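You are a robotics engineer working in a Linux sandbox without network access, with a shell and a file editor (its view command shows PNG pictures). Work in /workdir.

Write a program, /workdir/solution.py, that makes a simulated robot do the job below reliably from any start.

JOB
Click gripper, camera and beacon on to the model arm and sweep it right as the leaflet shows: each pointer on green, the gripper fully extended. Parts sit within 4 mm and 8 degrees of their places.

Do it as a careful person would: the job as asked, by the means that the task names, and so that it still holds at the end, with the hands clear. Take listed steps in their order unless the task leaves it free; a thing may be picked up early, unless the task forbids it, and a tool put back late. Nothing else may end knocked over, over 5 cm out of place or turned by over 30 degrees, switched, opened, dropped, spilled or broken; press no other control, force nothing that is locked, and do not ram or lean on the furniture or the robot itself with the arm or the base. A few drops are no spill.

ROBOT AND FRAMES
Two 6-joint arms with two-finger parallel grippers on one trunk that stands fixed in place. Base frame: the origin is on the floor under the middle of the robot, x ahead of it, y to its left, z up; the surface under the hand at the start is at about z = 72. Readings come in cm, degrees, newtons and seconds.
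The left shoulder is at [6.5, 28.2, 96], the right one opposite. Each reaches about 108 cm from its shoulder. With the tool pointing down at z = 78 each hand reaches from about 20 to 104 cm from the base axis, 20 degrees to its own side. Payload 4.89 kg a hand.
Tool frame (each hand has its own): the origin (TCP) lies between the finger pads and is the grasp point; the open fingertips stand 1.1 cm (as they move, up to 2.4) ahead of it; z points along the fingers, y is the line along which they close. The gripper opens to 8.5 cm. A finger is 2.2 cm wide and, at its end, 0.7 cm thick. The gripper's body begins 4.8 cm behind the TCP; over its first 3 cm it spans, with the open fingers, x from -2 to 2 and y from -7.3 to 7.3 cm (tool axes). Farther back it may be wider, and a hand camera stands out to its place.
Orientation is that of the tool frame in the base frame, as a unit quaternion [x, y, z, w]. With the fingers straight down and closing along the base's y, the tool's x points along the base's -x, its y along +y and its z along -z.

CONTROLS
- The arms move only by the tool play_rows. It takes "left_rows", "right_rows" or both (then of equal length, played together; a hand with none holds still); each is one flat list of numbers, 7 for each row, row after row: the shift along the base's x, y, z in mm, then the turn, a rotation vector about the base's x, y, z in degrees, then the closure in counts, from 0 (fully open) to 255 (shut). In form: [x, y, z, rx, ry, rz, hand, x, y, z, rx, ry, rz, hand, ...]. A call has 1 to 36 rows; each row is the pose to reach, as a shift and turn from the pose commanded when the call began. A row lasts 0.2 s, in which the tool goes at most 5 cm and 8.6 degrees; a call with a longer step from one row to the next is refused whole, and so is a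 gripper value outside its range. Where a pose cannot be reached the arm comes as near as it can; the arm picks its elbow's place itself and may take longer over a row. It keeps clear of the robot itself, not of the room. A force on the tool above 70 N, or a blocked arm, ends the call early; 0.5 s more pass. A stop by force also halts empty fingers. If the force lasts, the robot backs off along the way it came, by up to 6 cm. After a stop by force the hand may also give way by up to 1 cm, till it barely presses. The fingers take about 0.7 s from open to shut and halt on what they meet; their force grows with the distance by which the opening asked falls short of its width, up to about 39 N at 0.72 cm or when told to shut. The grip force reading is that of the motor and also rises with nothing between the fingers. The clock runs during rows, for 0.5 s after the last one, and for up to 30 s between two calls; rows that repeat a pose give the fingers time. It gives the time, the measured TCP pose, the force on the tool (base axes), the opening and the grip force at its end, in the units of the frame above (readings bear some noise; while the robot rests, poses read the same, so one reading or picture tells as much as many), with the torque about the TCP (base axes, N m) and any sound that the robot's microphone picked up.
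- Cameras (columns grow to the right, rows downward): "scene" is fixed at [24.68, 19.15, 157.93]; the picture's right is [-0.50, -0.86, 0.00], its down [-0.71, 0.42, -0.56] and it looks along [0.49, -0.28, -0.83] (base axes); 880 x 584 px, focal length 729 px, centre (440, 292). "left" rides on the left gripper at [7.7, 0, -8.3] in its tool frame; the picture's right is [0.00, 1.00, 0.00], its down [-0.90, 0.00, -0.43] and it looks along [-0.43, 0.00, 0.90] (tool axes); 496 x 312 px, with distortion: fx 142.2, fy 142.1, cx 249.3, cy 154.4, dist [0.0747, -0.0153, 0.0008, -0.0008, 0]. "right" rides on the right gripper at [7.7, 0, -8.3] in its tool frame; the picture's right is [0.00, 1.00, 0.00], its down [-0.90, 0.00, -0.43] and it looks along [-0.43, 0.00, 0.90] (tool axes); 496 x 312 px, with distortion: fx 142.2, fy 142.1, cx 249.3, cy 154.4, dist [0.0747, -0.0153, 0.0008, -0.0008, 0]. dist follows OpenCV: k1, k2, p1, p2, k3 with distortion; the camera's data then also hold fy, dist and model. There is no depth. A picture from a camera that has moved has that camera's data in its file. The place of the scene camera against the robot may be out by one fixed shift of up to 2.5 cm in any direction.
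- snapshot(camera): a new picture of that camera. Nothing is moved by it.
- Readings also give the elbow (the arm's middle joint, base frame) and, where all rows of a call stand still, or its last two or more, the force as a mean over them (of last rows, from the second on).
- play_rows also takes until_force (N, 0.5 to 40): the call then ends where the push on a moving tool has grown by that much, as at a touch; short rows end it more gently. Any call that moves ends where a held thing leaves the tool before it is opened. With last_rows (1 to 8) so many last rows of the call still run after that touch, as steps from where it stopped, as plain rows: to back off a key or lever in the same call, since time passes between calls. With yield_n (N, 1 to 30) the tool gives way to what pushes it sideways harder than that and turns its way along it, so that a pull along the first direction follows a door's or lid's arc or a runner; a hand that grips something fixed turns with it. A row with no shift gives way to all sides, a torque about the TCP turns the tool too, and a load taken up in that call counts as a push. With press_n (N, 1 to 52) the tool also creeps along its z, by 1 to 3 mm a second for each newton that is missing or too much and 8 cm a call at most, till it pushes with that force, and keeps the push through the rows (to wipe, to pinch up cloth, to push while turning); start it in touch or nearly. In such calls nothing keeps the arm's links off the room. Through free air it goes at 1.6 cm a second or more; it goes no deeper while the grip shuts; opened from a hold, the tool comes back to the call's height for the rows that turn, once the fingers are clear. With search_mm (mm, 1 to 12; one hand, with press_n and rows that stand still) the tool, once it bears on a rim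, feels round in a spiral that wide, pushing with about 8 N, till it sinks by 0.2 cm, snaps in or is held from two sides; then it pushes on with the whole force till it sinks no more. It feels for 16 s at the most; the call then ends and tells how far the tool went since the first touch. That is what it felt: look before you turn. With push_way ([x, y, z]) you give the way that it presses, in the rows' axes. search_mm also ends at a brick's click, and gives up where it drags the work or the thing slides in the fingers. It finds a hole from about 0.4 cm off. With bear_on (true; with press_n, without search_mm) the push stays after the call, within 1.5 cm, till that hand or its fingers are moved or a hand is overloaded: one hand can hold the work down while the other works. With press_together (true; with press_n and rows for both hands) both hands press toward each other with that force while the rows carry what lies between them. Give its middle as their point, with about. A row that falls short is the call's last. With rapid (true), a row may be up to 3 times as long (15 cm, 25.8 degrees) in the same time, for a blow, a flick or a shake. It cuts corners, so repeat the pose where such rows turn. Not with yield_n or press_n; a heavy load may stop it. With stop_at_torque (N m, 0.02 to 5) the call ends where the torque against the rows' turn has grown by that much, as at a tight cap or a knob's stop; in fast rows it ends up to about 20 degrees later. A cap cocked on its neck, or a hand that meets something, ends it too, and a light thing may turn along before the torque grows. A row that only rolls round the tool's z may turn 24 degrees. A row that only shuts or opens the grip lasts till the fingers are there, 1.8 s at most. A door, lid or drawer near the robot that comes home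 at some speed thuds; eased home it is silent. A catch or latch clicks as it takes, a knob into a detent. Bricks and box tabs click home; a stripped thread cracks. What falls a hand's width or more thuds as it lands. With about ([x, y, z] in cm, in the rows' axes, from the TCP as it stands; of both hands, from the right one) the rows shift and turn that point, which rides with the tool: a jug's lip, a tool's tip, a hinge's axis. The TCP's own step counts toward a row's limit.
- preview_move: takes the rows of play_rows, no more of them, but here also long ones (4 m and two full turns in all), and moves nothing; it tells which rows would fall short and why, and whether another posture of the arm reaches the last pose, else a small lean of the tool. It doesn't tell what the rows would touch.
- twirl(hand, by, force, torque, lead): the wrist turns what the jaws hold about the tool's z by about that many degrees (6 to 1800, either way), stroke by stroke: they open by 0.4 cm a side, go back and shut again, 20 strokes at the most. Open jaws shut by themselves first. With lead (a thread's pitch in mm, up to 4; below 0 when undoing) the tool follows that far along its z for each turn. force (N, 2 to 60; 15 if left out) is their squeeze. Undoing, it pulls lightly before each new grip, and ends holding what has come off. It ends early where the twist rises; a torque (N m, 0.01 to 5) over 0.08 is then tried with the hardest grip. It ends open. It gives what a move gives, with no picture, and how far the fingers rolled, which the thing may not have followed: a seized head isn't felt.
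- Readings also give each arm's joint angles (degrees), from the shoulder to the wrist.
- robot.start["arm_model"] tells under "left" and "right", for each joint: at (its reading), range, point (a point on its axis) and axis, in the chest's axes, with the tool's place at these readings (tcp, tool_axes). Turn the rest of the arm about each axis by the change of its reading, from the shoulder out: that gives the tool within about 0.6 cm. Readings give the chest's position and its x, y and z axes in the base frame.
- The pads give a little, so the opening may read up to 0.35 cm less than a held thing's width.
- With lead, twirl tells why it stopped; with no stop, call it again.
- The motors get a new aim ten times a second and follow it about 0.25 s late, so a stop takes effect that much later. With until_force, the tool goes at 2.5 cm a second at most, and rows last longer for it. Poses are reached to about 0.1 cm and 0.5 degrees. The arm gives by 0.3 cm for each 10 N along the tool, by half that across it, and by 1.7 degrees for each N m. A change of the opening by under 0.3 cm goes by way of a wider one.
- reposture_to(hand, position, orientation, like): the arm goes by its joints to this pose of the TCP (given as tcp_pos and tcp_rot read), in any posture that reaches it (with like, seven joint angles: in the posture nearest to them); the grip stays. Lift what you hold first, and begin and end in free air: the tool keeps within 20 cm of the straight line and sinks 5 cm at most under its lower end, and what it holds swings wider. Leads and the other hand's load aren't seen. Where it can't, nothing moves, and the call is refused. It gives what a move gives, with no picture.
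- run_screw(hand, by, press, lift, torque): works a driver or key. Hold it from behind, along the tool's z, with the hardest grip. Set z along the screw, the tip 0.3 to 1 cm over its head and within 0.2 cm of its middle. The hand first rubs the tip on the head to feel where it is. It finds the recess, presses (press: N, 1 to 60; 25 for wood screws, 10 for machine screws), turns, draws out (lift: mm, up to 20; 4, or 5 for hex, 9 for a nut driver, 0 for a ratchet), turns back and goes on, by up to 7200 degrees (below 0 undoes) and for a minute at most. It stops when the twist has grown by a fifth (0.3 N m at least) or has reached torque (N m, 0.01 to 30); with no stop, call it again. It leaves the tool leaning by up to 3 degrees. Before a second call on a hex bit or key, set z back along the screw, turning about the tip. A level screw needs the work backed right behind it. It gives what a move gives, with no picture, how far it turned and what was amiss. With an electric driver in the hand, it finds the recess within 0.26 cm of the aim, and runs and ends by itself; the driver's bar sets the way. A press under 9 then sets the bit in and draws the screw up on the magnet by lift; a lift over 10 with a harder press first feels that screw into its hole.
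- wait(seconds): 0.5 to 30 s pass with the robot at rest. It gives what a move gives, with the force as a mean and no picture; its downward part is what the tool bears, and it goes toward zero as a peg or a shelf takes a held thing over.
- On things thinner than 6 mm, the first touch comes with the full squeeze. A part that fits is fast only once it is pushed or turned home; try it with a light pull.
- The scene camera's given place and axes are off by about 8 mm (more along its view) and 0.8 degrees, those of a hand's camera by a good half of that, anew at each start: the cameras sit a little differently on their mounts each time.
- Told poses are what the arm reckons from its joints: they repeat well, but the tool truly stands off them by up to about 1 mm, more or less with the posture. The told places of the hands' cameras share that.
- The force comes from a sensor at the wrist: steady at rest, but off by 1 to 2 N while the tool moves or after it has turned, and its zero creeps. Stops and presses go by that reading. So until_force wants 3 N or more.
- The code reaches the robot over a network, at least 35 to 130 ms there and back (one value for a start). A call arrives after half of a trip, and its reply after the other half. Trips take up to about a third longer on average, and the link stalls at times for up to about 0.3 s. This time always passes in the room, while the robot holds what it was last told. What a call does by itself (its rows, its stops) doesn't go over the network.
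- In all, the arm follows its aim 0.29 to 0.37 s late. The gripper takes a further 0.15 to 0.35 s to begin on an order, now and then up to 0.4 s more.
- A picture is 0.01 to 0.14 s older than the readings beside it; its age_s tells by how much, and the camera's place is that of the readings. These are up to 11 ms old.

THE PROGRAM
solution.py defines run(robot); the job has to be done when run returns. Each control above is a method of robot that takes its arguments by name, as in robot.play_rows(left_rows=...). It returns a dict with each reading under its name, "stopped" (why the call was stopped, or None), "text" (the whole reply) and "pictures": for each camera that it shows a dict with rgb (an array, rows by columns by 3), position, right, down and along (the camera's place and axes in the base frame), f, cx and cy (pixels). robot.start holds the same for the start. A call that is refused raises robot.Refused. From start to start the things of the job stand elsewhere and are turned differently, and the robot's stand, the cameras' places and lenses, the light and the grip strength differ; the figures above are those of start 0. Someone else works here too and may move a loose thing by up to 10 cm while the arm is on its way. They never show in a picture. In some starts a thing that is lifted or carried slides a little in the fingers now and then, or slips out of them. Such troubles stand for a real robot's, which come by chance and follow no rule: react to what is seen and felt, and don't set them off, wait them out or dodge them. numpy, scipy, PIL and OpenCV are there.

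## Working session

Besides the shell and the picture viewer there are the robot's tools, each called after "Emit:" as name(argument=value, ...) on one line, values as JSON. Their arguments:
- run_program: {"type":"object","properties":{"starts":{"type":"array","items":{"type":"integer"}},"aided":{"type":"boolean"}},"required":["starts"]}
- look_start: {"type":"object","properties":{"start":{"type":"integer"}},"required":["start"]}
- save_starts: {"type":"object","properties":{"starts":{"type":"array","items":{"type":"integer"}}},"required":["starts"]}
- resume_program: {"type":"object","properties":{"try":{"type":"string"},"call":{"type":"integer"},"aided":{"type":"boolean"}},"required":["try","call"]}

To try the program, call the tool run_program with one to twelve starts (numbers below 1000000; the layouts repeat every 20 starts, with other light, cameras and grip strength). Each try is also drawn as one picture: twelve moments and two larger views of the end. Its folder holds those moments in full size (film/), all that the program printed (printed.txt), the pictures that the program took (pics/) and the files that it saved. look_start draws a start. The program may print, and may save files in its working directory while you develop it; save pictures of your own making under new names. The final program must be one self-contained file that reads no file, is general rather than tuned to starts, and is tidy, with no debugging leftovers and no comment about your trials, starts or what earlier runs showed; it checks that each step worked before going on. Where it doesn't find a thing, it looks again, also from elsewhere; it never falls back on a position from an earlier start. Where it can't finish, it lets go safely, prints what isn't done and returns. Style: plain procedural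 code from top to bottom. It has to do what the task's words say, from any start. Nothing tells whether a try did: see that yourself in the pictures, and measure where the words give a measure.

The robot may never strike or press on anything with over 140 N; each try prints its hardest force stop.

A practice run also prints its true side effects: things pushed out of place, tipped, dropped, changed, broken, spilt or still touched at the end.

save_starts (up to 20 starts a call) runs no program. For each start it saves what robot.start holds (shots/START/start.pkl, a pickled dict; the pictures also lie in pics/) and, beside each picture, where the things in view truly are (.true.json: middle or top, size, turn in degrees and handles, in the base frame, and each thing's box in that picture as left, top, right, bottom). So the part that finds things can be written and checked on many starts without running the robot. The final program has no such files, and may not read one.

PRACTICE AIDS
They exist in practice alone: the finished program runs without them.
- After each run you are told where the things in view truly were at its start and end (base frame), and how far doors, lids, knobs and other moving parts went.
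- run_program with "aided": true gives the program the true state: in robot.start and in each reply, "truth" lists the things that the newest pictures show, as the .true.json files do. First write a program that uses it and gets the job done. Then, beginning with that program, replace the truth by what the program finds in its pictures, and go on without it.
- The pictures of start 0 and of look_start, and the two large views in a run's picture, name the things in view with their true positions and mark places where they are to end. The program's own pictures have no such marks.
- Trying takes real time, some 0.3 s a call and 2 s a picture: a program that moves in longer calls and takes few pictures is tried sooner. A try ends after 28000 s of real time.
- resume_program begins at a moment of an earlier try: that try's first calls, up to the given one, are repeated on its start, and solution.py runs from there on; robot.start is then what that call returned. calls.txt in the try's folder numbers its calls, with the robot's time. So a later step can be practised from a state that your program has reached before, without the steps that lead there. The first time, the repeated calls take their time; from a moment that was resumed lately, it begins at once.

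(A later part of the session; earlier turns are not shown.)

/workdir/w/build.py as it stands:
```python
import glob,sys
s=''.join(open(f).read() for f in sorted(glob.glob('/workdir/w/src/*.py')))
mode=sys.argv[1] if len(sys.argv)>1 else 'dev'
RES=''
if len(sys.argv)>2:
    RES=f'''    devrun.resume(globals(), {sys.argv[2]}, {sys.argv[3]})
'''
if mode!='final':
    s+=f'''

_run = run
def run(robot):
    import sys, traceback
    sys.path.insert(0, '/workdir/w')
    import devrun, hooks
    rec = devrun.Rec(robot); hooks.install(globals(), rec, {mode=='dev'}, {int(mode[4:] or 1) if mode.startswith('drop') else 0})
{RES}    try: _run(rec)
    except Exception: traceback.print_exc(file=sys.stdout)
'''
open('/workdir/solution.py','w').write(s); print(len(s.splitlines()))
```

Emit:
run_program(starts=[5,8,9,10,13,14,16,18], aided=true)

```text
start 5: the program ran to its end; ended at 626 s after 257 calls; force stops 0; side effects: none; picture: runs/019_start5/film.png
truly, at the start (base frame, cm): beacon middle [66.3, 26.3, 73.9], turned 91.0 degrees; model gripper middle [61.1, -4.0, 74.2], turned 44.0 degrees; model camera middle [75.2, 7.9, 73.9], turned -95.0 degrees; turret middle [77.5, -3.7, 81.0], turned to -45.0 degrees (shut -45.0, open 0.0); upper arm middle [82.8, 1.6, 82.5], turned to -90.0 degrees (shut -90.0, open 45.0); parts block middle [73.5, 22.3, 72.6], turned -90.0 degrees; slide middle [90.2, 9.0, 86.9], slid to -0.0 (shut 0.0, open 3.0); wrist middle [90.8, 9.6, 84.7], turned to 90.0 degrees (shut -30.0, open 90.0); forearm middle [89.0, 7.8, 82.5], turned to -0.0 degrees (shut 0.0, open 110.0)
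truly, at the end (base frame, cm): beacon middle [72.7, 0.8, 75.1], turned -38.0 degrees; model gripper middle [77.4, -23.1, 93.0], turned 180.0 degrees; model camera middle [77.4, -18.1, 97.7], turned 0.0 degrees; slide middle [77.4, -20.6, 93.8], slid to 3.0 (shut 0.0, open 3.0); wrist middle [77.5, -15.9, 96.0], turned to 47.5 degrees (shut -30.0, open 90.0); forearm middle [77.5, -12.1, 95.1], turned to 44.6 degrees (shut 0.0, open 110.0); upper arm middle [77.5, -5.7, 89.8], turned to 15.1 degrees (shut -90.0, open 45.0)
truly, parts that move: turret turns from -45 (shut) to 0 (open) degrees: -45 at the start, -45 to 0 on the way, -0.2 at the end; upper arm turns from -90 (shut) to 45 (open) degrees: -90 at the start, -90 to 15.1 on the way, 15.1 at the end; slide slides from 0 (shut) to 30 (open) mm: -0 at the start, -0 to 30 on the way, 30 at the end; wrist turns from -30 (shut) to 90 (open) degrees: 90 at the start, 47.5 to 90 on the way, 47.5 at the end; forearm turns from 0 (shut) to 110 (open) degrees: -0 at the start, -0 to 46.1 on the way, 44.6 at the end
[17] survey [109.79  26.68  85.37]
[31] mount left True 0.74 [-0.05  0.31 -0.54] db[ 0.   -0.08  0.15] yaw0.1 j[-45.   0.  -0.  90.  -0.] dj[-0.03 -0.28  0.31 -0.01  0.05]
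[37] locate gripper 0.73 d[ 0.03 -0.11  0.15] dyaw0 tilt1/0
[44] pick gripper True left w 2.96 2.99 tilt8
   [54] None snap
[54] push (True, 0.0) left [-0.01  0.08 -0.05] Fz [-0.0, -0.0, 2.5, 4.6] F [1.3 1.5 4.6]
[68] locate camera 0.72 d[ 0.02 -0.05  0.14] dyaw2 tilt0/0
[75] pick camera True left w 2.17 2.21 tilt16
   [84] None snap
[84] push (True, 0.0) left [-0.07  0.01  0.04] Fz [0.1, 1.5, 5.5] F [ 1.2 -0.1  5.5]
[97] locate beacon 0.71 d[ 0.05 -0.08  0.17] dyaw-82 tilt1/0
[103]   there True 0.37 d[ 0.06 -0.12  0.19] dyaw-82 tilt2/0
[105] pick beacon True left w 2.13 2.11 tilt4
   [114] None snap
[114] push (True, 0.0) left [-0.03  0.02  0.04] Fz [0.1, -0.1, 0.8] F [0.2 0.6 0.8]
[132] stroke turret left 0.0 op [2.28, 2.28] dF [3, 3, 0, 2, 2, 1]
[138]    turret db[-0.01 -0.08  0.09] yaw-0.1 j[ 0.   0.  -0.  89.1 -0. ] dj[ 0.18 -0.12  0.26 -0.07  0.03]
[149] stroke elbow left 45.0 op [2.04, 2.07] dF [2, 3, 2, 2, 1, 1]
[156]    elbow db[-0.02 -0.07  0.09] yaw0.1 j[-0.   0.3 46.1 89.1 -0. ] dj[-0.05 -0.07  0.33 -0.29 -0.04]
[166] stroke wrist left 45.0 op [2.41, 2.41] dF [2, 5, 4, 6, 2, 2]
[173]    wrist db[-0.01 -0.08  0.11] yaw0.3 j[-0.    0.   44.3  48.    0.05] dj[-0.22 -0.08  0.03  0.09 -0.  ]
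[190] mount right True 0.77 [-0.32 -0.17 -0.41] db[-0.1   0.06 -0.03] yaw0.1 j[-0.    0.   44.3  48.    0.05] dj[ 0.01 -0.21  0.29 -0.21  0.  ]
[205] stroke shoulder right 105.0 op [2.24, 2.28, 2.28, 2.28] dF [1, 6, 7, 7, 7, 8, 10, 10, 10]
[212]    shoulder db[-0.14 -0.01 -0.08] yaw-0.1 j[ -1.1  104.3   44.4   48.3    0.04] dj[ 0.28 -0.43  0.11 -0.09 -0.07]
[224] stroke slide right 3.0 op [2.35, 2.35] dF [1, 3, 4, 4, 0, 0]
[230]    slide db[-0.12  0.07 -0.08] yaw-0.1 j[ -0.2 105.1  44.6  47.5   3. ] dj[ 0.15 -0.05 -0.1   0.17 -0.08]
[257] end db[-0.12  0.08 -0.09] yaw0.1 j[ -0.2 105.1  44.6  47.5   3. ] dj[-0.1  -0.04 -0.15 -0.18 -0.05] ['gripper', 'camera', 'beacon'] cpu 40
Done.

start 8: the program ran to its end; ended at 624 s after 257 calls; force stops 0; side effects: none; picture: runs/019_start8/film.png
truly, at the start (base frame, cm): beacon middle [66.6, 30.2, 73.9], turned 115.0 degrees; model gripper middle [60.1, -3.5, 74.2], turned -148.0 degrees; model camera middle [63.3, 18.7, 73.9], turned 44.0 degrees; parts block middle [68.5, 17.3, 72.6], turned -90.0 degrees; turret middle [72.5, -8.7, 81.0], turned to -45.0 degrees (shut -45.0, open 0.0); slide middle [85.2, 4.0, 86.9], slid to -0.0 (shut 0.0, open 3.0); wrist middle [85.8, 4.6, 84.7], turned to 90.0 degrees (shut -30.0, open 90.0); upper arm middle [77.8, -3.4, 82.5], turned to -90.0 degrees (shut -90.0, open 45.0); forearm middle [84.0, 2.8, 82.5], turned to -0.0 degrees (shut 0.0, open 110.0); arm leaflet middle [97.5, 15.6, 85.3], turned -102.0 degrees
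truly, at the end (base frame, cm): beacon middle [67.7, -4.2, 75.1], turned 110.0 degrees; model gripper middle [72.5, -28.1, 93.3], turned 180.0 degrees; slide middle [72.5, -25.6, 94.0], slid to 3.0 (shut 0.0, open 3.0); wrist middle [72.5, -20.8, 96.1], turned to 46.0 degrees (shut -30.0, open 90.0); forearm middle [72.5, -17.0, 95.1], turned to 44.9 degrees (shut 0.0, open 110.0); upper arm middle [72.5, -10.6, 89.8], turned to 14.8 degrees (shut -90.0, open 45.0); turret middle [72.5, -8.7, 81.0], turned to 0.0 degrees (shut -45.0, open 0.0); parts block middle [68.5, 17.3, 72.6], turned -90.0 degrees
truly, parts that move: turret turns from -45 (shut) to 0 (open) degrees: -45 at the start, -45 to 0 on the way, 0 at the end; slide slides from 0 (shut) to 30 (open) mm: -0 at the start, -0 to 30 on the way, 30 at the end; wrist turns from -30 (shut) to 90 (open) degrees: 90 at the start, 46 to 90 on the way, 46 at the end; upper arm turns from -90 (shut) to 45 (open) degrees: -90 at the start, -90 to 14.8 on the way, 14.8 at the end; forearm turns from 0 (shut) to 110 (open) degrees: -0 at the start, -0 to 46.3 on the way, 44.9 at the end
[17] survey [102.4   14.88  85.96]
[32] mount left True 0.68 [ 0.58 -0.05  0.26] db[-0.04 -0.07  0.03] yaw0.1 j[-45.   0.  -0.  90.  -0.] dj[ 0.03 -0.37  0.29  0.32  0.09]
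[38] locate gripper 0.54 d[-0.06 -0.04  0.02] dyaw1 tilt0/0
[46] pick gripper True left w 2.96 3.01 tilt4
   [55] None snap
[55] push (True, 0.0) left [ 0.02  0.06 -0.13] Fz [-0.3, -0.8, 1.5, 5.5] F [2.4 0.9 5.5]
[69] locate camera 0.56 d[-0.01  0.    0.01] dyaw-2 tilt0/0
[72]   there True 0.46 d[-0.01 -0.02  0.01] dyaw-2 tilt0/0
[74]   there True 0.31 d[-0.04 -0.02 -0.  ] dyaw-2 tilt0/0
[76] pick camera True left w 2.17 2.2 tilt4
   [84] None snap
[84] push (True, 0.0) left [-0.03  0.    0.01] Fz [-0.4, 1.8, 4.1] F [0.3 0.4 4.1]
[98] locate beacon 0.62 d[-0.04 -0.01  0.09] dyaw69 tilt1/0
[103]   there True 0.41 d[-0.05  0.03  0.11] dyaw69 tilt1/0
[105] pick beacon True left w 2.13 2.16 tilt4
   [114] None snap
[114] push (True, 0.0) left [-0.03  0.04  0.19] Fz [0.5, 0.3, 0.4, 4.6] F [-0.2  1.6  4.6]
[135] stroke turret left 0.0 op [2.23, 2.23] dF [2, 4, 4, 6, 2, 2]
[141]    turret db[-0.04 -0.03  0.02] yaw0.3 j[ 0.   0.  -0.  89.6 -0. ] dj[-0.19 -0.19 -0.06  0.78  0.07]
[152] stroke elbow left 45.0 op [2.03, 2.09] dF [1, 6, 6, 7, 2, 2]
[159]    elbow db[-0.06 -0.02  0.03] yaw0.2 j[ 0.   0.3 46.3 89.6 -0. ] dj[-0.   -0.35  0.75 -0.36 -0.04]
[170] stroke wrist left 45.0 op [2.39, 2.39] dF [3, 6, 8, 4, 2, 1]
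[178]    wrist db[-0.01 -0.06  0.01] yaw0.3 j[-0.    0.2  44.7  46.9   0.07] dj[ 0.1  -0.45  0.5  -0.04  0.04]
[194] mount right True 0.75 [-0.25  0.43 -0.42] db[ 0.11 -0.06  0.07] yaw0.2 j[-0.    0.2  44.7  46.9   0.07] dj[-0.03 -0.14 -0.07 -0.19 -0.01]
[208] stroke shoulder right 105.0 op [2.29, 2.29, 2.23, 2.29] dF [1, 8, 8, 7, 7, 8, 10, 6, 5]
[215]    shoulder db[ 0.06 -0.1   0.01] yaw0.3 j[ -4.2  104.    44.7   47.2    0.05] dj[ 0.07 -0.19  0.1  -0.26 -0.1 ]
[225] stroke slide right 3.0 op [2.39, 2.39] dF [0, 4, 4, 7, 0, 0]
[233]    slide db[ 0.07 -0.11 -0.01] yaw0.1 j[  0.  104.8  44.9  46.    3. ] dj[ 0.   -0.35  0.12  0.    0.06]
[257] end db[ 0.06 -0.07  0.05] yaw0.3 j[  0.  104.8  44.9  46.    3. ] dj[-0.05 -0.02 -0.09  0.   -0.04] ['gripper', 'camera', 'beacon'] cpu 39
Done.

start 9: the program ran to its end; ended at 634 s after 255 calls; force stops 0; side effects: none; picture: runs/019_start9/film.png
truly, at the start (base frame, cm): beacon middle [84.1, 8.8, 73.9], turned 59.0 degrees; model gripper middle [62.8, 1.7, 74.2], turned -14.0 degrees; model camera middle [75.1, 7.7, 73.9], turned 153.0 degrees; turret middle [72.5, -13.7, 81.0], turned to -45.0 degrees (shut -45.0, open 0.0); parts block middle [68.5, 12.3, 72.6], turned -90.0 degrees; upper arm middle [77.8, -8.4, 82.5], turned to -90.0 degrees (shut -90.0, open 45.0); slide middle [85.2, -1.0, 86.9], slid to -0.0 (shut 0.0, open 3.0); wrist middle [85.8, -0.4, 84.7], turned to 90.0 degrees (shut -30.0, open 90.0); forearm middle [84.0, -2.2, 82.5], turned to -0.0 degrees (shut 0.0, open 110.0); arm leaflet middle [103.2, 11.6, 85.3], turned -84.0 degrees
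truly, at the end (base frame, cm): beacon middle [67.7, -9.2, 75.1], turned 88.0 degrees; model gripper middle [72.4, -33.2, 93.4], turned 0.0 degrees; model camera middle [72.4, -28.0, 97.8], turned 180.0 degrees; wrist middle [72.5, -25.8, 96.1], turned to 44.4 degrees (shut -30.0, open 90.0); slide middle [72.4, -30.7, 94.0], slid to 3.0 (shut 0.0, open 3.0); forearm middle [72.5, -22.0, 95.1], turned to 45.6 degrees (shut 0.0, open 110.0); upper arm middle [72.5, -15.6, 89.8], turned to 14.7 degrees (shut -90.0, open 45.0); turret middle [72.5, -13.7, 81.0], turned to -0.2 degrees (shut -45.0, open 0.0); parts block middle [68.5, 12.3, 72.6], turned -90.0 degrees
truly, parts that move: turret turns from -45 (shut) to 0 (open) degrees: -45 at the start, -45 to 0 on the way, -0.2 at the end; upper arm turns from -90 (shut) to 45 (open) degrees: -90 at the start, -90 to 14.7 on the way, 14.7 at the end; slide slides from 0 (shut) to 30 (open) mm: -0 at the start, -0 to 30 on the way, 30 at the end; wrist turns from -30 (shut) to 90 (open) degrees: 90 at the start, 44.4 to 90 on the way, 44.4 at the end; forearm turns from 0 (shut) to 110 (open) degrees: -0 at the start, -0 to 46.5 on the way, 45.6 at the end
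[17] survey [107.68  12.42  85.5 ]
[31] mount left True 0.79 [-0.03  0.03  0.05] db[-0.02 -0.04  0.02] yaw-0.2 j[-45.   0.  -0.  90.  -0.] dj[ 0.06 -0.09  0.33 -0.14  0.04]
[37] locate gripper 0.76 d[-0.02  0.    0.01] dyaw-1 tilt0/0
[45] pick gripper True left w 2.96 3.0 tilt8
   [54] None snap
[54] push (True, 0.0) left [-0.01  0.01 -0.05] Fz [0.1, 0.1, 1.8, 5.2] F [ 0.3 -0.1  5.2]
[68] locate camera 0.71 d[ 0.01 -0.06  0.02] dyaw1 tilt0/0
[74]   there True 0.48 d[-0.02 -0.03 -0.01] dyaw1 tilt0/0
[76] pick camera True left w 2.17 2.21 tilt12
   [84] None snap
[84] push (True, 0.0) left [0.   0.01 0.12] Fz [0.4, 1.4, 2.8] F [-1.   0.2  2.8]
[98] locate beacon 0.63 d[ 0.02 -0.06  0.12] dyaw-59 tilt1/0
[103]   there True 0.38 d[ 0.04 -0.    0.14] dyaw-59 tilt1/0
[105] pick beacon True left w 2.13 2.12 tilt4
   [115] None snap
[115] push (True, 0.0) left [-0.06 -0.02  0.07] Fz [-0.2, -0.1, -0.2, 2.2, 3.9] F [-0.9 -0.2  3.9]
[133] stroke turret left 0.0 op [2.25, 2.25] dF [1, 2, 3, 5, 3, 3]
[139]    turret db[-0.03 -0.06 -0.02] yaw-0.2 j[-0.3  0.  -0.  89.8 -0. ] dj[ 0.02 -0.1   0.24 -0.04  0.05]
[151] stroke elbow left 45.0 op [2.08, 2.08] dF [0, 3, 3, 4, 1, 1]
[159]    elbow db[-0.01 -0.06  0.02] yaw-0.0 j[-0.1  0.4 46.5 89.8 -0. ] dj[-0.08  0.08  0.19 -0.19 -0.05]
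[170] stroke wrist left 45.0 op [2.39, 2.39] dF [1, 5, 5, 4, 2, 2]
[176]    wrist db[-0.04 -0.07  0.03] yaw-0.3 j[-0.    0.3  45.4  45.1   0.06] dj[ 0.   -0.17 -0.01  0.19  0.03]
[193] mount right True 0.77 [-0.2   0.04 -0.  ] db[-0.05  0.02  0.05] yaw0.1 j[-0.    0.3  45.4  45.1   0.06] dj[ 0.06 -0.18  0.27  0.12 -0.02]
[207] stroke shoulder right 105.0 op [2.25, 2.29, 2.29, 2.29] dF [1, 7, 9, 8, 6, 5, 6, 7, 8]
[214]    shoulder db[-0.05 -0.    0.03] yaw0.0 j[ -2.1  103.7   45.5   45.3    0.05] dj[ 0.06 -0.25  0.18 -0.35 -0.1 ]
[226] stroke slide right 3.0 op [2.35, 2.35] dF [1, 3, 3, 5, 0, 0]
[232]    slide db[-0.07  0.    0.05] yaw0.0 j[ -0.2 104.7  45.6  44.4   3. ] dj[-0.08 -0.25  0.22 -0.36 -0.07]
[255] end db[-0.07 -0.01  0.02] yaw0.1 j[ -0.2 104.7  45.6  44.4   3. ] dj[-0.01 -0.12  0.12 -0.23 -0.08] ['gripper', 'camera', 'beacon'] cpu 40
Done.

start 10: the program ran to its end; ended at 625 s after 253 calls; force stops 0; side effects: none; picture: runs/019_start10/film.png
truly, at the start (base frame, cm): beacon middle [69.0, 31.0, 73.9], turned -3.0 degrees; model gripper middle [75.4, 7.7, 74.2], turned -113.0 degrees; model camera middle [80.7, 15.0, 73.9], turned 124.0 degrees; parts block middle [73.5, 22.3, 72.6], turned -90.0 degrees; turret middle [77.5, -3.7, 81.0], turned to -45.0 degrees (shut -45.0, open 0.0); upper arm middle [82.8, 1.6, 82.5], turned to -90.0 degrees (shut -90.0, open 45.0); slide middle [90.2, 9.0, 86.9], slid to -0.0 (shut 0.0, open 3.0); wrist middle [90.8, 9.6, 84.7], turned to 90.0 degrees (shut -30.0, open 90.0); forearm middle [89.0, 7.8, 82.5], turned to -0.0 degrees (shut 0.0, open 110.0); arm leaflet middle [107.6, 23.0, 85.3], turned -80.0 degrees
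truly, at the end (base frame, cm): beacon middle [72.7, 0.8, 75.1], turned 52.0 degrees; model gripper middle [77.5, -23.2, 93.3], turned 0.0 degrees; model camera middle [77.5, -18.1, 97.8], turned -180.0 degrees; slide middle [77.5, -20.7, 93.9], slid to 3.0 (shut 0.0, open 3.0); wrist middle [77.5, -15.9, 96.1], turned to 44.9 degrees (shut -30.0, open 90.0); forearm middle [77.5, -12.1, 95.1], turned to 45.4 degrees (shut 0.0, open 110.0); upper arm middle [77.5, -5.6, 89.8], turned to 14.9 degrees (shut -90.0, open 45.0)
truly, parts that move: turret turns from -45 (shut) to 0 (open) degrees: -45 at the start, -45 to 0 on the way, 0 at the end; upper arm turns from -90 (shut) to 45 (open) degrees: -90 at the start, -90 to 14.9 on the way, 14.9 at the end; slide slides from 0 (shut) to 30 (open) mm: -0 at the start, -0 to 30 on the way, 30 at the end; wrist turns from -30 (shut) to 90 (open) degrees: 90 at the start, 44.9 to 90 on the way, 44.9 at the end; forearm turns from 0 (shut) to 110 (open) degrees: -0 at the start, -0 to 46.3 on the way, 45.4 at the end
[17] survey [110.97  24.04  85.51]
[31] mount left True 0.77 [0.3  0.24 0.89] db[-0.06 -0.04 -0.  ] yaw0.1 j[-45.   0.  -0.  90.  -0.] dj[-0.02 -0.27  0.16  0.48  0.05]
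[38] locate gripper 0.74 d[-0.11  0.02  0.02] dyaw-0 tilt0/0
[46] pick gripper True left w 2.96 3.0 tilt8
[48]   hold [0.16 0.   0.45] 2.0 d[-0.01 -0.01 -0.08] dyaw-0 tilt2/2
   [55] None snap
[55] push (True, 0.0) left [-0.    0.04 -0.08] Fz [-0.6, -0.1, -0.2, 3.8] F [ 0.  -0.7  3.8]
[69] locate camera 0.71 d[-0.09 -0.02 -0.03] dyaw0 tilt0/0
[76] pick camera True left w 2.17 2.2 tilt12
   [84] None snap
[84] push (True, 0.0) left [-0.04  0.01  0.08] Fz [0.1, -0.0, 3.8] F [ 1.6 -0.1  3.8]
[98] locate beacon 0.67 d[-0.05 -0.07  0.07] dyaw1 tilt0/0
[104]   there True 0.41 d[-0.02 -0.05  0.1 ] dyaw1 tilt0/0
[106] pick beacon True left w 2.13 2.16 tilt4
[108]   hold [-0.01  0.    0.27] -0.9 d[-0.05 -0.04 -0.06] dyaw8 tilt1/1
   [115] None snap
[115] push (True, 0.0) left [-0.   -0.    0.03] Fz [0.6, 0.6, 0.4, 1.8] F [-2.4  0.5  1.8]
[134] stroke turret left 0.0 op [2.28, 2.28] dF [1, 2, 4, 6, 3, 3]
[140]    turret db[-0.06 -0.02 -0.09] yaw-0.0 j[ 0.   0.  -0.  89.9 -0. ] dj[ 0.12 -0.12  0.14  0.47  0.06]
[151] stroke elbow left 45.0 op [2.04, 2.08] dF [2, 4, 4, 6, 3, 4]
[158]    elbow db[-0.09 -0.03 -0.03] yaw0.1 j[-0.3  0.4 46.3 90.  -0. ] dj[ 0.06 -0.2   0.66 -0.36 -0.05]
[168] stroke wrist left 45.0 op [2.4, 2.4] dF [1, 4, 4, 4, 1, 1]
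[175]    wrist db[-0.08 -0.02 -0.05] yaw0.1 j[ 0.    0.2  45.2  45.3   0.05] dj[-0.02 -0.18  0.4   0.28  0.02]
[193] mount right True 0.75 [0.05 0.08 0.32] db[ 0.12 -0.   -0.  ] yaw0.1 j[ 0.    0.2  45.2  45.3   0.05] dj[ 0.09 -0.03  0.16 -0.31 -0.01]
[206] stroke shoulder right 105.0 op [2.28, 2.28, 2.24, 2.28] dF [0, 8, 9, 10, 8, 10, 9, 2, 3]
[213]    shoulder db[ 0.09 -0.06 -0.01] yaw0.2 j[ -1.7  104.3   45.3   45.6    0.03] dj[-0.01 -0.07 -0.14 -0.37 -0.09]
[223] stroke slide right 3.0 op [2.36, 2.36] dF [0, 4, 4, 5, 0, 0]
[229]    slide db[ 0.07 -0.   -0.01] yaw0.2 j[  0.  104.9  45.4  44.9   3. ] dj[-0.12  0.   -0.14 -0.1  -0.1 ]
[253] end db[ 0.07  0.01 -0.01] yaw0.2 j[  0.  104.9  45.4  44.9   3. ] dj[-0.07 -0.   -0.08 -0.3  -0.04] ['gripper', 'camera', 'beacon'] cpu 41
Done.

start 13: the program ran to its end; ended at 693 s after 275 calls; force stops 0; side effects: none; picture: runs/019_start13/film.png
truly, at the start (base frame, cm): beacon middle [83.1, 29.2, 73.9], turned -36.0 degrees; model gripper middle [60.6, 2.2, 74.2], turned 97.0 degrees; model camera middle [78.5, 19.9, 73.9], turned -79.0 degrees; parts block middle [73.5, 27.3, 72.6], turned -90.0 degrees; turret middle [77.5, 1.3, 81.0], turned to -45.0 degrees (shut -45.0, open 0.0)
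truly, at the end (base frame, cm): beacon middle [72.7, 5.8, 75.1], turned -38.0 degrees; model gripper middle [77.4, -18.4, 93.3], turned 180.0 degrees; model camera middle [77.4, -13.2, 97.7], turned 180.0 degrees; slide middle [77.4, -15.8, 94.0], slid to 3.0 (shut 0.0, open 3.0); wrist middle [77.4, -11.0, 96.0], turned to 43.3 degrees (shut -30.0, open 90.0); forearm middle [77.4, -7.2, 95.0], turned to 45.5 degrees (shut 0.0, open 110.0); parts block middle [73.5, 27.3, 72.6], turned -90.0 degrees
truly, parts that move: turret turns from -45 (shut) to 0 (open) degrees: -45 at the start, -45 to -0 on the way, -0.4 at the end; slide slides from 0 (shut) to 30 (open) mm: -0 at the start, -0 to 30 on the way, 30 at the end; upper arm turns from -90 (shut) to 45 (open) degrees: -90 at the start, -90 to 15.4 on the way, 15.4 at the end; wrist turns from -30 (shut) to 90 (open) degrees: 90 at the start, 43.3 to 90 on the way, 43.3 at the end; forearm turns from 0 (shut) to 110 (open) degrees: -0 at the start, -0 to 46.3 on the way, 45.5 at the end
[17] survey [107.16  16.64  85.65]
[32] mount left True 0.76 [ 0.51 -0.01  0.51] db[ 0.    0.   -0.11] yaw-0.0 j[-45.   0.  -0.  90.  -0.] dj[ 0.07 -0.03  0.13  0.03  0.05]
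[38] locate gripper 0.69 d[-0.03  0.01 -0.07] dyaw0 tilt0/0
[46] pick gripper True left w 2.96 3.0 tilt4
   [54] None snap
[54] push (True, 0.0) left [ 0.03  0.02 -0.05] Fz [-0.0, -0.0, 1.7] F [ 0.  -0.5  1.7]
[67] locate camera 0.69 d[-0.04 -0.01 -0.09] dyaw-1 tilt1/0
[74] pick camera True left w 2.17 2.21 tilt8
   [83] None snap
[83] push (True, 0.0) left [0.02 0.02 0.06] Fz [-0.2, 1.3, 4.0] F [-0.9  0.7  4. ]
[96] locate beacon 0.65 d[ 0.02 -0.02 -0.02] dyaw38 tilt0/0
[101]   there True 0.39 d[-0.02 -0.02 -0.  ] dyaw38 tilt0/0
[103] pick beacon True left w 2.13 2.12 tilt4
   [112] None snap
[112] push (True, 0.0) left [-0.07 -0.    0.11] Fz [0.2, -0.1, 0.4, 6.3] F [-4.2 -0.1  6.3]
[130] stroke turret left 0.0 op [2.25, 2.25] dF [0, 3, 3, 3, 2, 2]
[136]    turret db[-0.02  0.02 -0.08] yaw-0.0 j[-0.   0.  -0.  88.6 -0. ] dj[ 0.05 -0.1   0.07  0.33  0.02]
[146] stroke elbow left 45.0 op [2.04, 2.08] dF [0, 4, 3, 3, 1, 1]
[154]    elbow db[-0.02  0.02 -0.06] yaw0.0 j[-0.3  0.2 46.3 88.7 -0. ] dj[ 0.05 -0.07  0.34 -0.14 -0.03]
[165] stroke wrist left 45.0 op [2.39, 2.39] dF [0, 3, 5, 4, 2, 3]
[171]    wrist db[ 0.02  0.04 -0.1 ] yaw0.0 j[-0.3   0.1  45.2  43.8   0.13] dj[ 0.01  0.22 -0.13  0.47 -0.03]
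[184] stroke shoulder left 57.9 op [2.29, 2.31, 2.29] dF [0, 9, 10, 9, 8, 5, 5]
[203] stroke shoulder left 105.0 op [2.29, 2.29] dF [0, 3, 3, 4, 2, 2]
[212]    shoulder db[-0.04  0.01 -0.09] yaw0.1 j[ -0.   104.6   45.3   44.     0.11] dj[ 0.01  0.23 -0.22  0.03 -0.05]
[229] mount right True 0.71 [-0.04 -0.2   0.36] db[-0.02  0.1   0.02] yaw-0.3 j[ -0.   104.6   45.3   44.     0.11] dj[ 0.15  0.2  -0.44  0.11 -0.08]
[241] stroke slide right 3.0 op [2.39, 2.39] dF [0, 3, 4, 6, 0, 0]
[249]    slide db[-0.02  0.12  0.08] yaw-0.3 j[ -0.4 105.4  45.5  43.3   3. ] dj[ 0.06  0.55 -0.42 -0.36 -0.1 ]
[275] end db[0.01 0.12 0.03] yaw-0.5 j[ -0.4 105.4  45.5  43.3   3. ] dj[ 0.12  0.2   0.05 -0.53 -0.13] ['gripper', 'camera', 'beacon'] cpu 45
Done.

start 14: the program ran to its end; ended at 803 s after 334 calls; force stops 0; side effects: none; picture: runs/019_start14/film.png
truly, at the start (base frame, cm): beacon middle [53.5, 21.9, 73.9], turned 48.0 degrees; model gripper middle [59.9, 9.6, 74.2], turned -139.0 degrees; model camera middle [73.0, 13.2, 73.9], turned -20.0 degrees; turret middle [72.5, -3.7, 81.0], turned to -45.0 degrees (shut -45.0, open 0.0); upper arm middle [77.8, 1.6, 82.5], turned to -90.0 degrees (shut -90.0, open 45.0); parts block middle [72.6, 19.3, 72.6], turned -121.0 degrees; slide middle [85.2, 9.0, 86.9], slid to -0.0 (shut 0.0, open 3.0); forearm middle [84.0, 7.8, 82.5], turned to -0.0 degrees (shut 0.0, open 110.0); wrist middle [85.8, 9.6, 84.7], turned to 90.0 degrees (shut -30.0, open 90.0)
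truly, at the end (base frame, cm): beacon middle [67.7, 0.8, 75.1], turned 50.0 degrees; model gripper middle [72.3, -23.0, 93.4], turned 179.0 degrees; model camera middle [72.4, -17.9, 98.0], turned -1.0 degrees; slide middle [72.4, -20.5, 94.1], slid to 3.0 (shut 0.0, open 3.0); wrist middle [72.4, -15.7, 96.3], turned to 46.4 degrees (shut -30.0, open 90.0); forearm middle [72.4, -11.9, 95.2], turned to 44.7 degrees (shut 0.0, open 110.0); upper arm middle [72.5, -5.5, 89.8], turned to 14.2 degrees (shut -90.0, open 45.0)
truly, parts that move: turret turns from -45 (shut) to 0 (open) degrees: -45 at the start, -45 to 0 on the way, -0.5 at the end; upper arm turns from -90 (shut) to 45 (open) degrees: -90 at the start, -90 to 14.2 on the way, 14.2 at the end; slide slides from 0 (shut) to 30 (open) mm: -0 at the start, -0 to 30 on the way, 30 at the end; forearm turns from 0 (shut) to 110 (open) degrees: -0 at the start, -0 to 46.1 on the way, 44.7 at the end; wrist turns from -30 (shut) to 90 (open) degrees: 90 at the start, 46.4 to 90 on the way, 46.4 at the end
[76] pick camera True left w 2.17 2.21 tilt0
   [77] stopped in row 10 (left hand): the held thing left the tool; the comma None
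[77]   travel failed left [87.33 11.07 91.27] [74.23 13.64 94.42]
[83] locate camera 0.62 d[-0.   -0.06 -0.08] dyaw0 tilt1/0
[91] pick camera True left w 2.17 2.21 tilt0
   [92] stopped in row 12 (left hand): the held thing left the tool; the comma None
[92]   travel failed left [87.33 11.07 91.19] [75.99 16.56 87.58]
[105] locate camera 0.69 d[ 0.1  -0.06 -0.03] dyaw1 tilt91/90
[115] set_down [59.89 -0.   72.98]
[115] shift camera True left [59.87  0.   72.96]
[122] locate camera 0.69 d[ 0.01 -0.07  0.01] dyaw-0 tilt90/90
[128]   there True 0.36 d[ 0.05 -0.02 -0.01] dyaw-1 tilt90/90
[130] pick camera True left w 2.17 2.21 tilt47
[136] set_down [58.   -0.   71.93]
[142] locate camera 0.72 d[ 0.04  0.02 -0.05] dyaw1 tilt0/0
[148]   there True 0.44 d[ 0.03 -0.   -0.07] dyaw1 tilt0/0
[150] pick camera True left w 2.17 2.21 tilt4
   [159] None snap
[159] push (True, 0.0) left [ 0.03  0.07 -0.01] Fz [0.2, -0.2, 3.8] F [0.2 0.4 3.8]
[173] locate beacon 0.66 d[-0.01 -0.06  0.08] dyaw-50 tilt1/0
[180] pick beacon True left w 2.13 2.13 tilt4
   [189] None snap
[189] push (True, 0.0) left [-0.04  0.02  0.19] Fz [0.8, 0.6, 0.9, 6.4] F [-3.1  1.4  6.4]
[207] stroke turret left 0.0 op [2.24, 2.24] dF [0, 2, 2, 6, 3, 2]
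[213]    turret db[-0.03 -0.06 -0.02] yaw-0.1 j[ 0.   0.  -0.  89.4 -0. ] dj[ 0.04 -0.19  0.13  0.59  0.04]
[224] stroke elbow left 45.0 op [2.08, 2.03] dF [0, 5, 6, 7, 4, 3]
[231]    elbow db[ 0.04 -0.06  0.03] yaw0.1 j[-0.3  0.7 46.1 89.5 -0. ] dj[-0.14 -0.22  0.41 -0.19 -0.04]
[243] stroke wrist left 45.0 op [2.39, 2.39] dF [0, 5, 5, 6, 2, 3]
[250]    wrist db[-0.02 -0.06 -0.03] yaw0.1 j[-0.    0.5  44.4  46.7   0.03] dj[-0.29 -0.18  0.25 -0.07  0.  ]
[268] mount right True 0.67 [ 0.07 -0.36  0.15] db[-0.04  0.07  0.02] yaw0.2 j[-0.    0.5  44.4  46.7   0.03] dj[ 0.09 -0.37  0.58 -0.27 -0.01]
[282] stroke shoulder right 105.0 op [2.24, 2.29, 2.29, 2.29] dF [0, 7, 7, 7, 5, 4, 2, 6, 6]
[289]    shoulder db[-0.05 -0.02 -0.06] yaw-0.1 j[ -2.2  103.7   44.5   46.9    0.02] dj[ 0.27 -0.67  0.27 -0.12 -0.07]
[301] stroke slide right 3.0 op [2.37, 2.37] dF [1, 4, 4, 5, 0, 0]
[309]    slide db[-0.08  0.08 -0.04] yaw0.0 j[ -0.5 104.2  44.7  46.4   3. ] dj[-0.17  0.06 -0.1  -0.14 -0.11]
[334] end db[-0.04  0.06 -0.04] yaw0.1 j[ -0.5 104.2  44.7  46.4   3. ] dj[-0.15  0.17 -0.2  -0.54 -0.15] ['gripper', 'camera', 'beacon'] cpu 65
Done.

start 16: the program ran to its end; ended at 623 s after 257 calls; force stops 0; side effects: none; picture: runs/019_start16/film.png
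truly, at the start (base frame, cm): beacon middle [76.5, 23.7, 73.9], turned -138.0 degrees; model gripper middle [63.2, 7.6, 74.2], turned 41.0 degrees; model camera middle [65.2, 24.9, 73.9], turned -174.0 degrees; turret middle [77.5, -3.7, 81.0], turned to -45.0 degrees (shut -45.0, open 0.0); upper arm middle [82.8, 1.6, 82.5], turned to -90.0 degrees (shut -90.0, open 45.0); parts block middle [62.1, 23.2, 72.6], turned -58.0 degrees; slide middle [90.2, 9.0, 86.9], slid to -0.0 (shut 0.0, open 3.0); forearm middle [89.0, 7.8, 82.5], turned to -0.0 degrees (shut 0.0, open 110.0)
truly, at the end (base frame, cm): beacon middle [72.7, 0.8, 75.1], turned -81.0 degrees; model gripper middle [77.5, -23.1, 93.5], turned 180.0 degrees; model camera middle [77.5, -18.0, 98.0], turned 0.0 degrees; slide middle [77.5, -20.6, 94.2], slid to 3.0 (shut 0.0, open 3.0); wrist middle [77.5, -15.8, 96.3], turned to 46.9 degrees (shut -30.0, open 90.0); parts block middle [62.1, 23.2, 72.6], turned -58.0 degrees; forearm middle [77.5, -12.0, 95.2], turned to 43.3 degrees (shut 0.0, open 110.0); upper arm middle [77.5, -5.7, 89.8], turned to 15.1 degrees (shut -90.0, open 45.0)
truly, parts that move: turret turns from -45 (shut) to 0 (open) degrees: -45 at the start, -45 to 0 on the way, 0 at the end; upper arm turns from -90 (shut) to 45 (open) degrees: -90 at the start, -90 to 15.1 on the way, 15.1 at the end; slide slides from 0 (shut) to 30 (open) mm: -0 at the start, -0 to 30 on the way, 30 at the end; forearm turns from 0 (shut) to 110 (open) degrees: -0 at the start, -0 to 45.3 on the way, 43.3 at the end; wrist turns from -30 (shut) to 90 (open) degrees: 90 at the start, 46.9 to 90 on the way, 46.9 at the end
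[17] survey [112.62  22.24  85.61]
[31] mount left True 0.69 [0.14 0.09 0.16] db[0.03 0.   0.  ] yaw0.2 j[-45.   0.  -0.  90.  -0.] dj[ 0.08 -0.15  0.16  0.37  0.1 ]
[37] locate gripper 0.53 d[ 0.02 -0.01  0.03] dyaw0 tilt1/0
[41]   there True 0.46 d[ 0.03 -0.01  0.02] dyaw1 tilt1/0
[43]   there True 0.46 d[-0.01 -0.04  0.  ] dyaw1 tilt1/0
[45] pick gripper True left w 2.96 3.01 tilt8
   [55] None snap
[55] push (True, 0.0) left [-0.04 -0.01 -0.02] Fz [0.5, -0.1, 1.6, 4.6] F [-0.2  0.2  4.6]
[68] locate camera 0.5 d[ 0.04  0.02 -0.03] dyaw1 tilt1/0
[71]   there True 0.41 d[ 0.03 -0.   -0.04] dyaw1 tilt1/0
[73]   there True 0.28 d[ 0.05  0.02 -0.04] dyaw1 tilt1/0
[75] pick camera True left w 2.17 2.21 tilt12
   [84] None snap
[84] push (True, 0.0) left [0.07 0.03 0.13] Fz [1.5, 1.5, 3.9] F [0.4 1.4 3.9]
[98] locate beacon 0.61 d[-0.04  0.05  0.1 ] dyaw-39 tilt0/0
[105]   there True 0.35 d[-0.02  0.01  0.11] dyaw-39 tilt0/0
[107] pick beacon True left w 2.13 2.18 tilt4
   [116] None snap
[116] push (True, 0.0) left [-0.03  0.01  0.24] Fz [2.9, 0.2, 2.6, 6.9] F [-2.9  4.   6.9]
[134] stroke turret left 0.0 op [2.27, 2.27] dF [1, 2, 2, 3, 1, 1]
[140]    turret db[0.03 0.01 0.  ] yaw0.2 j[ 0.   0.  -0.  89.6 -0. ] dj[ 0.03 -0.19  0.22  0.68  0.08]
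[150] stroke elbow left 45.0 op [2.05, 2.08] dF [1, 3, 3, 3, 2, 3]
[158]    elbow db[ 0.05  0.03 -0.01] yaw0.2 j[-0.2  0.1 45.3 89.7 -0. ] dj[-0.07 -0.27  0.74 -0.9   0.02]
[168] stroke wrist left 45.0 op [2.4, 2.4] dF [0, 5, 6, 4, 2, 3]
[176]    wrist db[0.03 0.01 0.04] yaw0.0 j[-0.    0.   43.   47.7   0.07] dj[ 0.32 -0.29  0.61 -0.29 -0.01]
[193] mount right True 0.76 [-0.07 -0.3  -0.47] db[ 0.11 -0.   -0.06] yaw-0.1 j[-0.    0.   43.   47.7   0.07] dj[ 0.03  0.08  0.1  -0.3  -0.03]
[207] stroke shoulder right 105.0 op [2.24, 2.27, 2.24, 2.27] dF [1, 9, 9, 9, 9, 10, 9, 2, 1]
[214]    shoulder db[ 0.16 -0.   -0.09] yaw-0.1 j[ -3.6  104.3   43.1   47.9    0.05] dj[ 0.15  0.26 -0.29 -0.24 -0.09]
[226] stroke slide right 3.0 op [2.37, 2.37] dF [1, 4, 4, 6, 0, 1]
[232]    slide db[ 0.14  0.   -0.06] yaw-0.1 j[  0.  105.1  43.3  46.9   3. ] dj[-0.04  0.13 -0.14 -0.08 -0.04]
[257] end db[ 0.13 -0.02 -0.07] yaw-0.0 j[  0.  105.1  43.3  46.9   3. ] dj[-0.09  0.02 -0.07 -0.08 -0.07] ['gripper', 'camera', 'beacon'] cpu 46
Done.

start 18: the program ran to its end; ended at 631 s after 254 calls; force stops 0; side effects: none; picture: runs/019_start18/film.png
truly, at the start (base frame, cm): beacon middle [70.3, 28.6, 73.9], turned 47.0 degrees; model gripper middle [61.3, 12.2, 74.2], turned -154.0 degrees; model camera middle [81.2, 14.8, 73.9], turned 3.0 degrees; turret middle [72.5, -3.7, 81.0], turned to -45.0 degrees (shut -45.0, open 0.0); upper arm middle [77.8, 1.6, 82.5], turned to -90.0 degrees (shut -90.0, open 45.0); slide middle [85.2, 9.0, 86.9], slid to -0.0 (shut 0.0, open 3.0); wrist middle [85.8, 9.6, 84.7], turned to 90.0 degrees (shut -30.0, open 90.0); parts block middle [77.3, 13.8, 72.6], turned -109.0 degrees; forearm middle [84.0, 7.8, 82.5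], turned to -0.0 degrees (shut 0.0, open 110.0); arm leaflet middle [95.4, 17.4, 85.3], turned -91.0 degrees
truly, at the end (base frame, cm): beacon middle [67.7, 0.8, 75.1], turned -76.0 degrees; model gripper middle [72.3, -23.2, 93.2], turned 179.0 degrees; model camera middle [72.4, -18.1, 97.7], turned 179.0 degrees; slide middle [72.4, -20.7, 93.9], slid to 3.0 (shut 0.0, open 3.0); wrist middle [72.4, -15.9, 96.0], turned to 44.7 degrees (shut -30.0, open 90.0); forearm middle [72.4, -12.1, 95.0], turned to 45.7 degrees (shut 0.0, open 110.0); upper arm middle [72.5, -5.6, 89.8], turned to 14.9 degrees (shut -90.0, open 45.0)
truly, parts that move: turret turns from -45 (shut) to 0 (open) degrees: -45 at the start, -45 to -0 on the way, -0.5 at the end; upper arm turns from -90 (shut) to 45 (open) degrees: -90 at the start, -90 to 14.9 on the way, 14.9 at the end; slide slides from 0 (shut) to 30 (open) mm: -0 at the start, -0 to 30 on the way, 30 at the end; wrist turns from -30 (shut) to 90 (open) degrees: 90 at the start, 44.7 to 90 on the way, 44.7 at the end; forearm turns from 0 (shut) to 110 (open) degrees: -0 at the start, -0 to 46.5 on the way, 45.7 at the end
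[17] survey [100.86  18.41  85.29]
[32] mount left True 0.79 [-0.1   0.24 -0.81] db[ 0.02  0.03 -0.03] yaw0.0 j[-45.   0.  -0.  90.  -0.] dj[-0.09 -0.04  0.11  0.32  0.04]
[39] locate gripper 0.81 d[ 0.03  0.   -0.  ] dyaw0 tilt0/0
[46] pick gripper True left w 2.96 3.0 tilt0
   [54] None snap
[54] push (True, 0.0) left [ 0.   -0.02 -0.04] Fz [-0.4, 0.3, 3.7] F [-1.   0.1  3.7]
[69] locate camera 0.71 d[ 0.06  0.05 -0.01] dyaw0 tilt0/0
[76] pick camera True left w 2.17 2.2 tilt12
   [85] None snap
[85] push (True, 0.0) left [-0.03  0.   -0.02] Fz [0.1, 1.4, 6.2] F [0.3 1.2 6.2]
[99] locate beacon 0.74 d[ 0.02 -0.03  0.04] dyaw-44 tilt1/0
[104]   there True 0.4 d[ 0.   -0.06  0.06] dyaw-44 tilt0/0
[106] pick beacon True left w 2.13 2.11 tilt4
   [116] None snap
[116] push (True, 0.0) left [-0.06  0.01  0.14] Fz [2.7, -0.1, 2.2, 7.5] F [-4.5  3.7  7.5]
[134] stroke turret left 0.0 op [2.28, 2.28] dF [2, 1, 1, 2, 2, 3]
[140]    turret db[ 0.    0.02 -0.04] yaw-0.1 j[ 0.   0.  -0.  89.9 -0. ] dj[0.08 0.04 0.11 0.19 0.03]
[151] stroke elbow left 45.0 op [2.04, 2.09] dF [0, 1, 3, 2, 1, 1]
[158]    elbow db[ 0.02 -0.01 -0.07] yaw-0.1 j[-0.1  0.4 46.5 90.  -0. ] dj[ 0.07  0.1   0.21 -0.46 -0.04]
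[170] stroke wrist left 45.0 op [2.39, 2.39] dF [2, 4, 6, 4, 3, 3]
[176]    wrist db[ 0.   -0.   -0.01] yaw-0.2 j[ 0.    0.2  45.5  45.2   0.06] dj[ 0.08 -0.06  0.18  0.14  0.06]
[192] mount right True 0.62 [-0.36  0.23  0.63] db[-0.09  0.09  0.03] yaw0.0 j[ 0.    0.2  45.5  45.2   0.06] dj[ 0.1   0.13 -0.06 -0.03  0.01]
[205] stroke shoulder right 105.0 op [2.24, 2.28, 2.28, 2.28] dF [3, 3, 3, 5, 4, 4, 4, 4, 4]
[212]    shoulder db[-0.1   0.08  0.02] yaw0.2 j[ -0.6  104.4   45.6   45.4    0.05] dj[-0.08  0.21 -0.41 -0.14 -0.1 ]
[222] stroke slide right 3.0 op [2.37, 2.37] dF [0, 4, 4, 6, 0, 0]
[230]    slide db[-0.1   0.1   0.05] yaw0.1 j[ -0.5 104.9  45.7  44.7   3. ] dj[ 0.1   0.13 -0.18 -0.19 -0.08]
[254] end db[-0.1   0.1   0.02] yaw0.0 j[ -0.5 104.9  45.7  44.7   3. ] dj[ 0.11  0.21 -0.22 -0.21 -0.09] ['gripper', 'camera', 'beacon'] cpu 36
Done.
```

```bash
cd /workdir/w; ls ../runs | tail -9; diff -rq src src_019; python build.py final; tail -22 ../solution.py; grep -n "truth\|open(\|pickle" ../solution.py
```

```text
018_start7
019_start10
019_start13
019_start14
019_start16
019_start18
019_start5
019_start8
019_start9
1548
                click_on(cell, name)
        for joint in LEAFLET_ORDER:
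            set_joint(cell, joint)
        inspect(cell)
        if not undone(cell):
            return


def clear_hands(cell):
    for hand in cell.hands.values():
        put_away(cell, hand)
        park(cell, hand)


def run(robot):
    cell = begin(robot)
    for stage in (work, clear_hands):
        try:
            stage(cell)
        except (Stuck, robot.Refused) as trouble:
            print("Stopped:", trouble)
    print("Not done: " + "; ".join(undone(cell)) if undone(cell) else "Done.")
```

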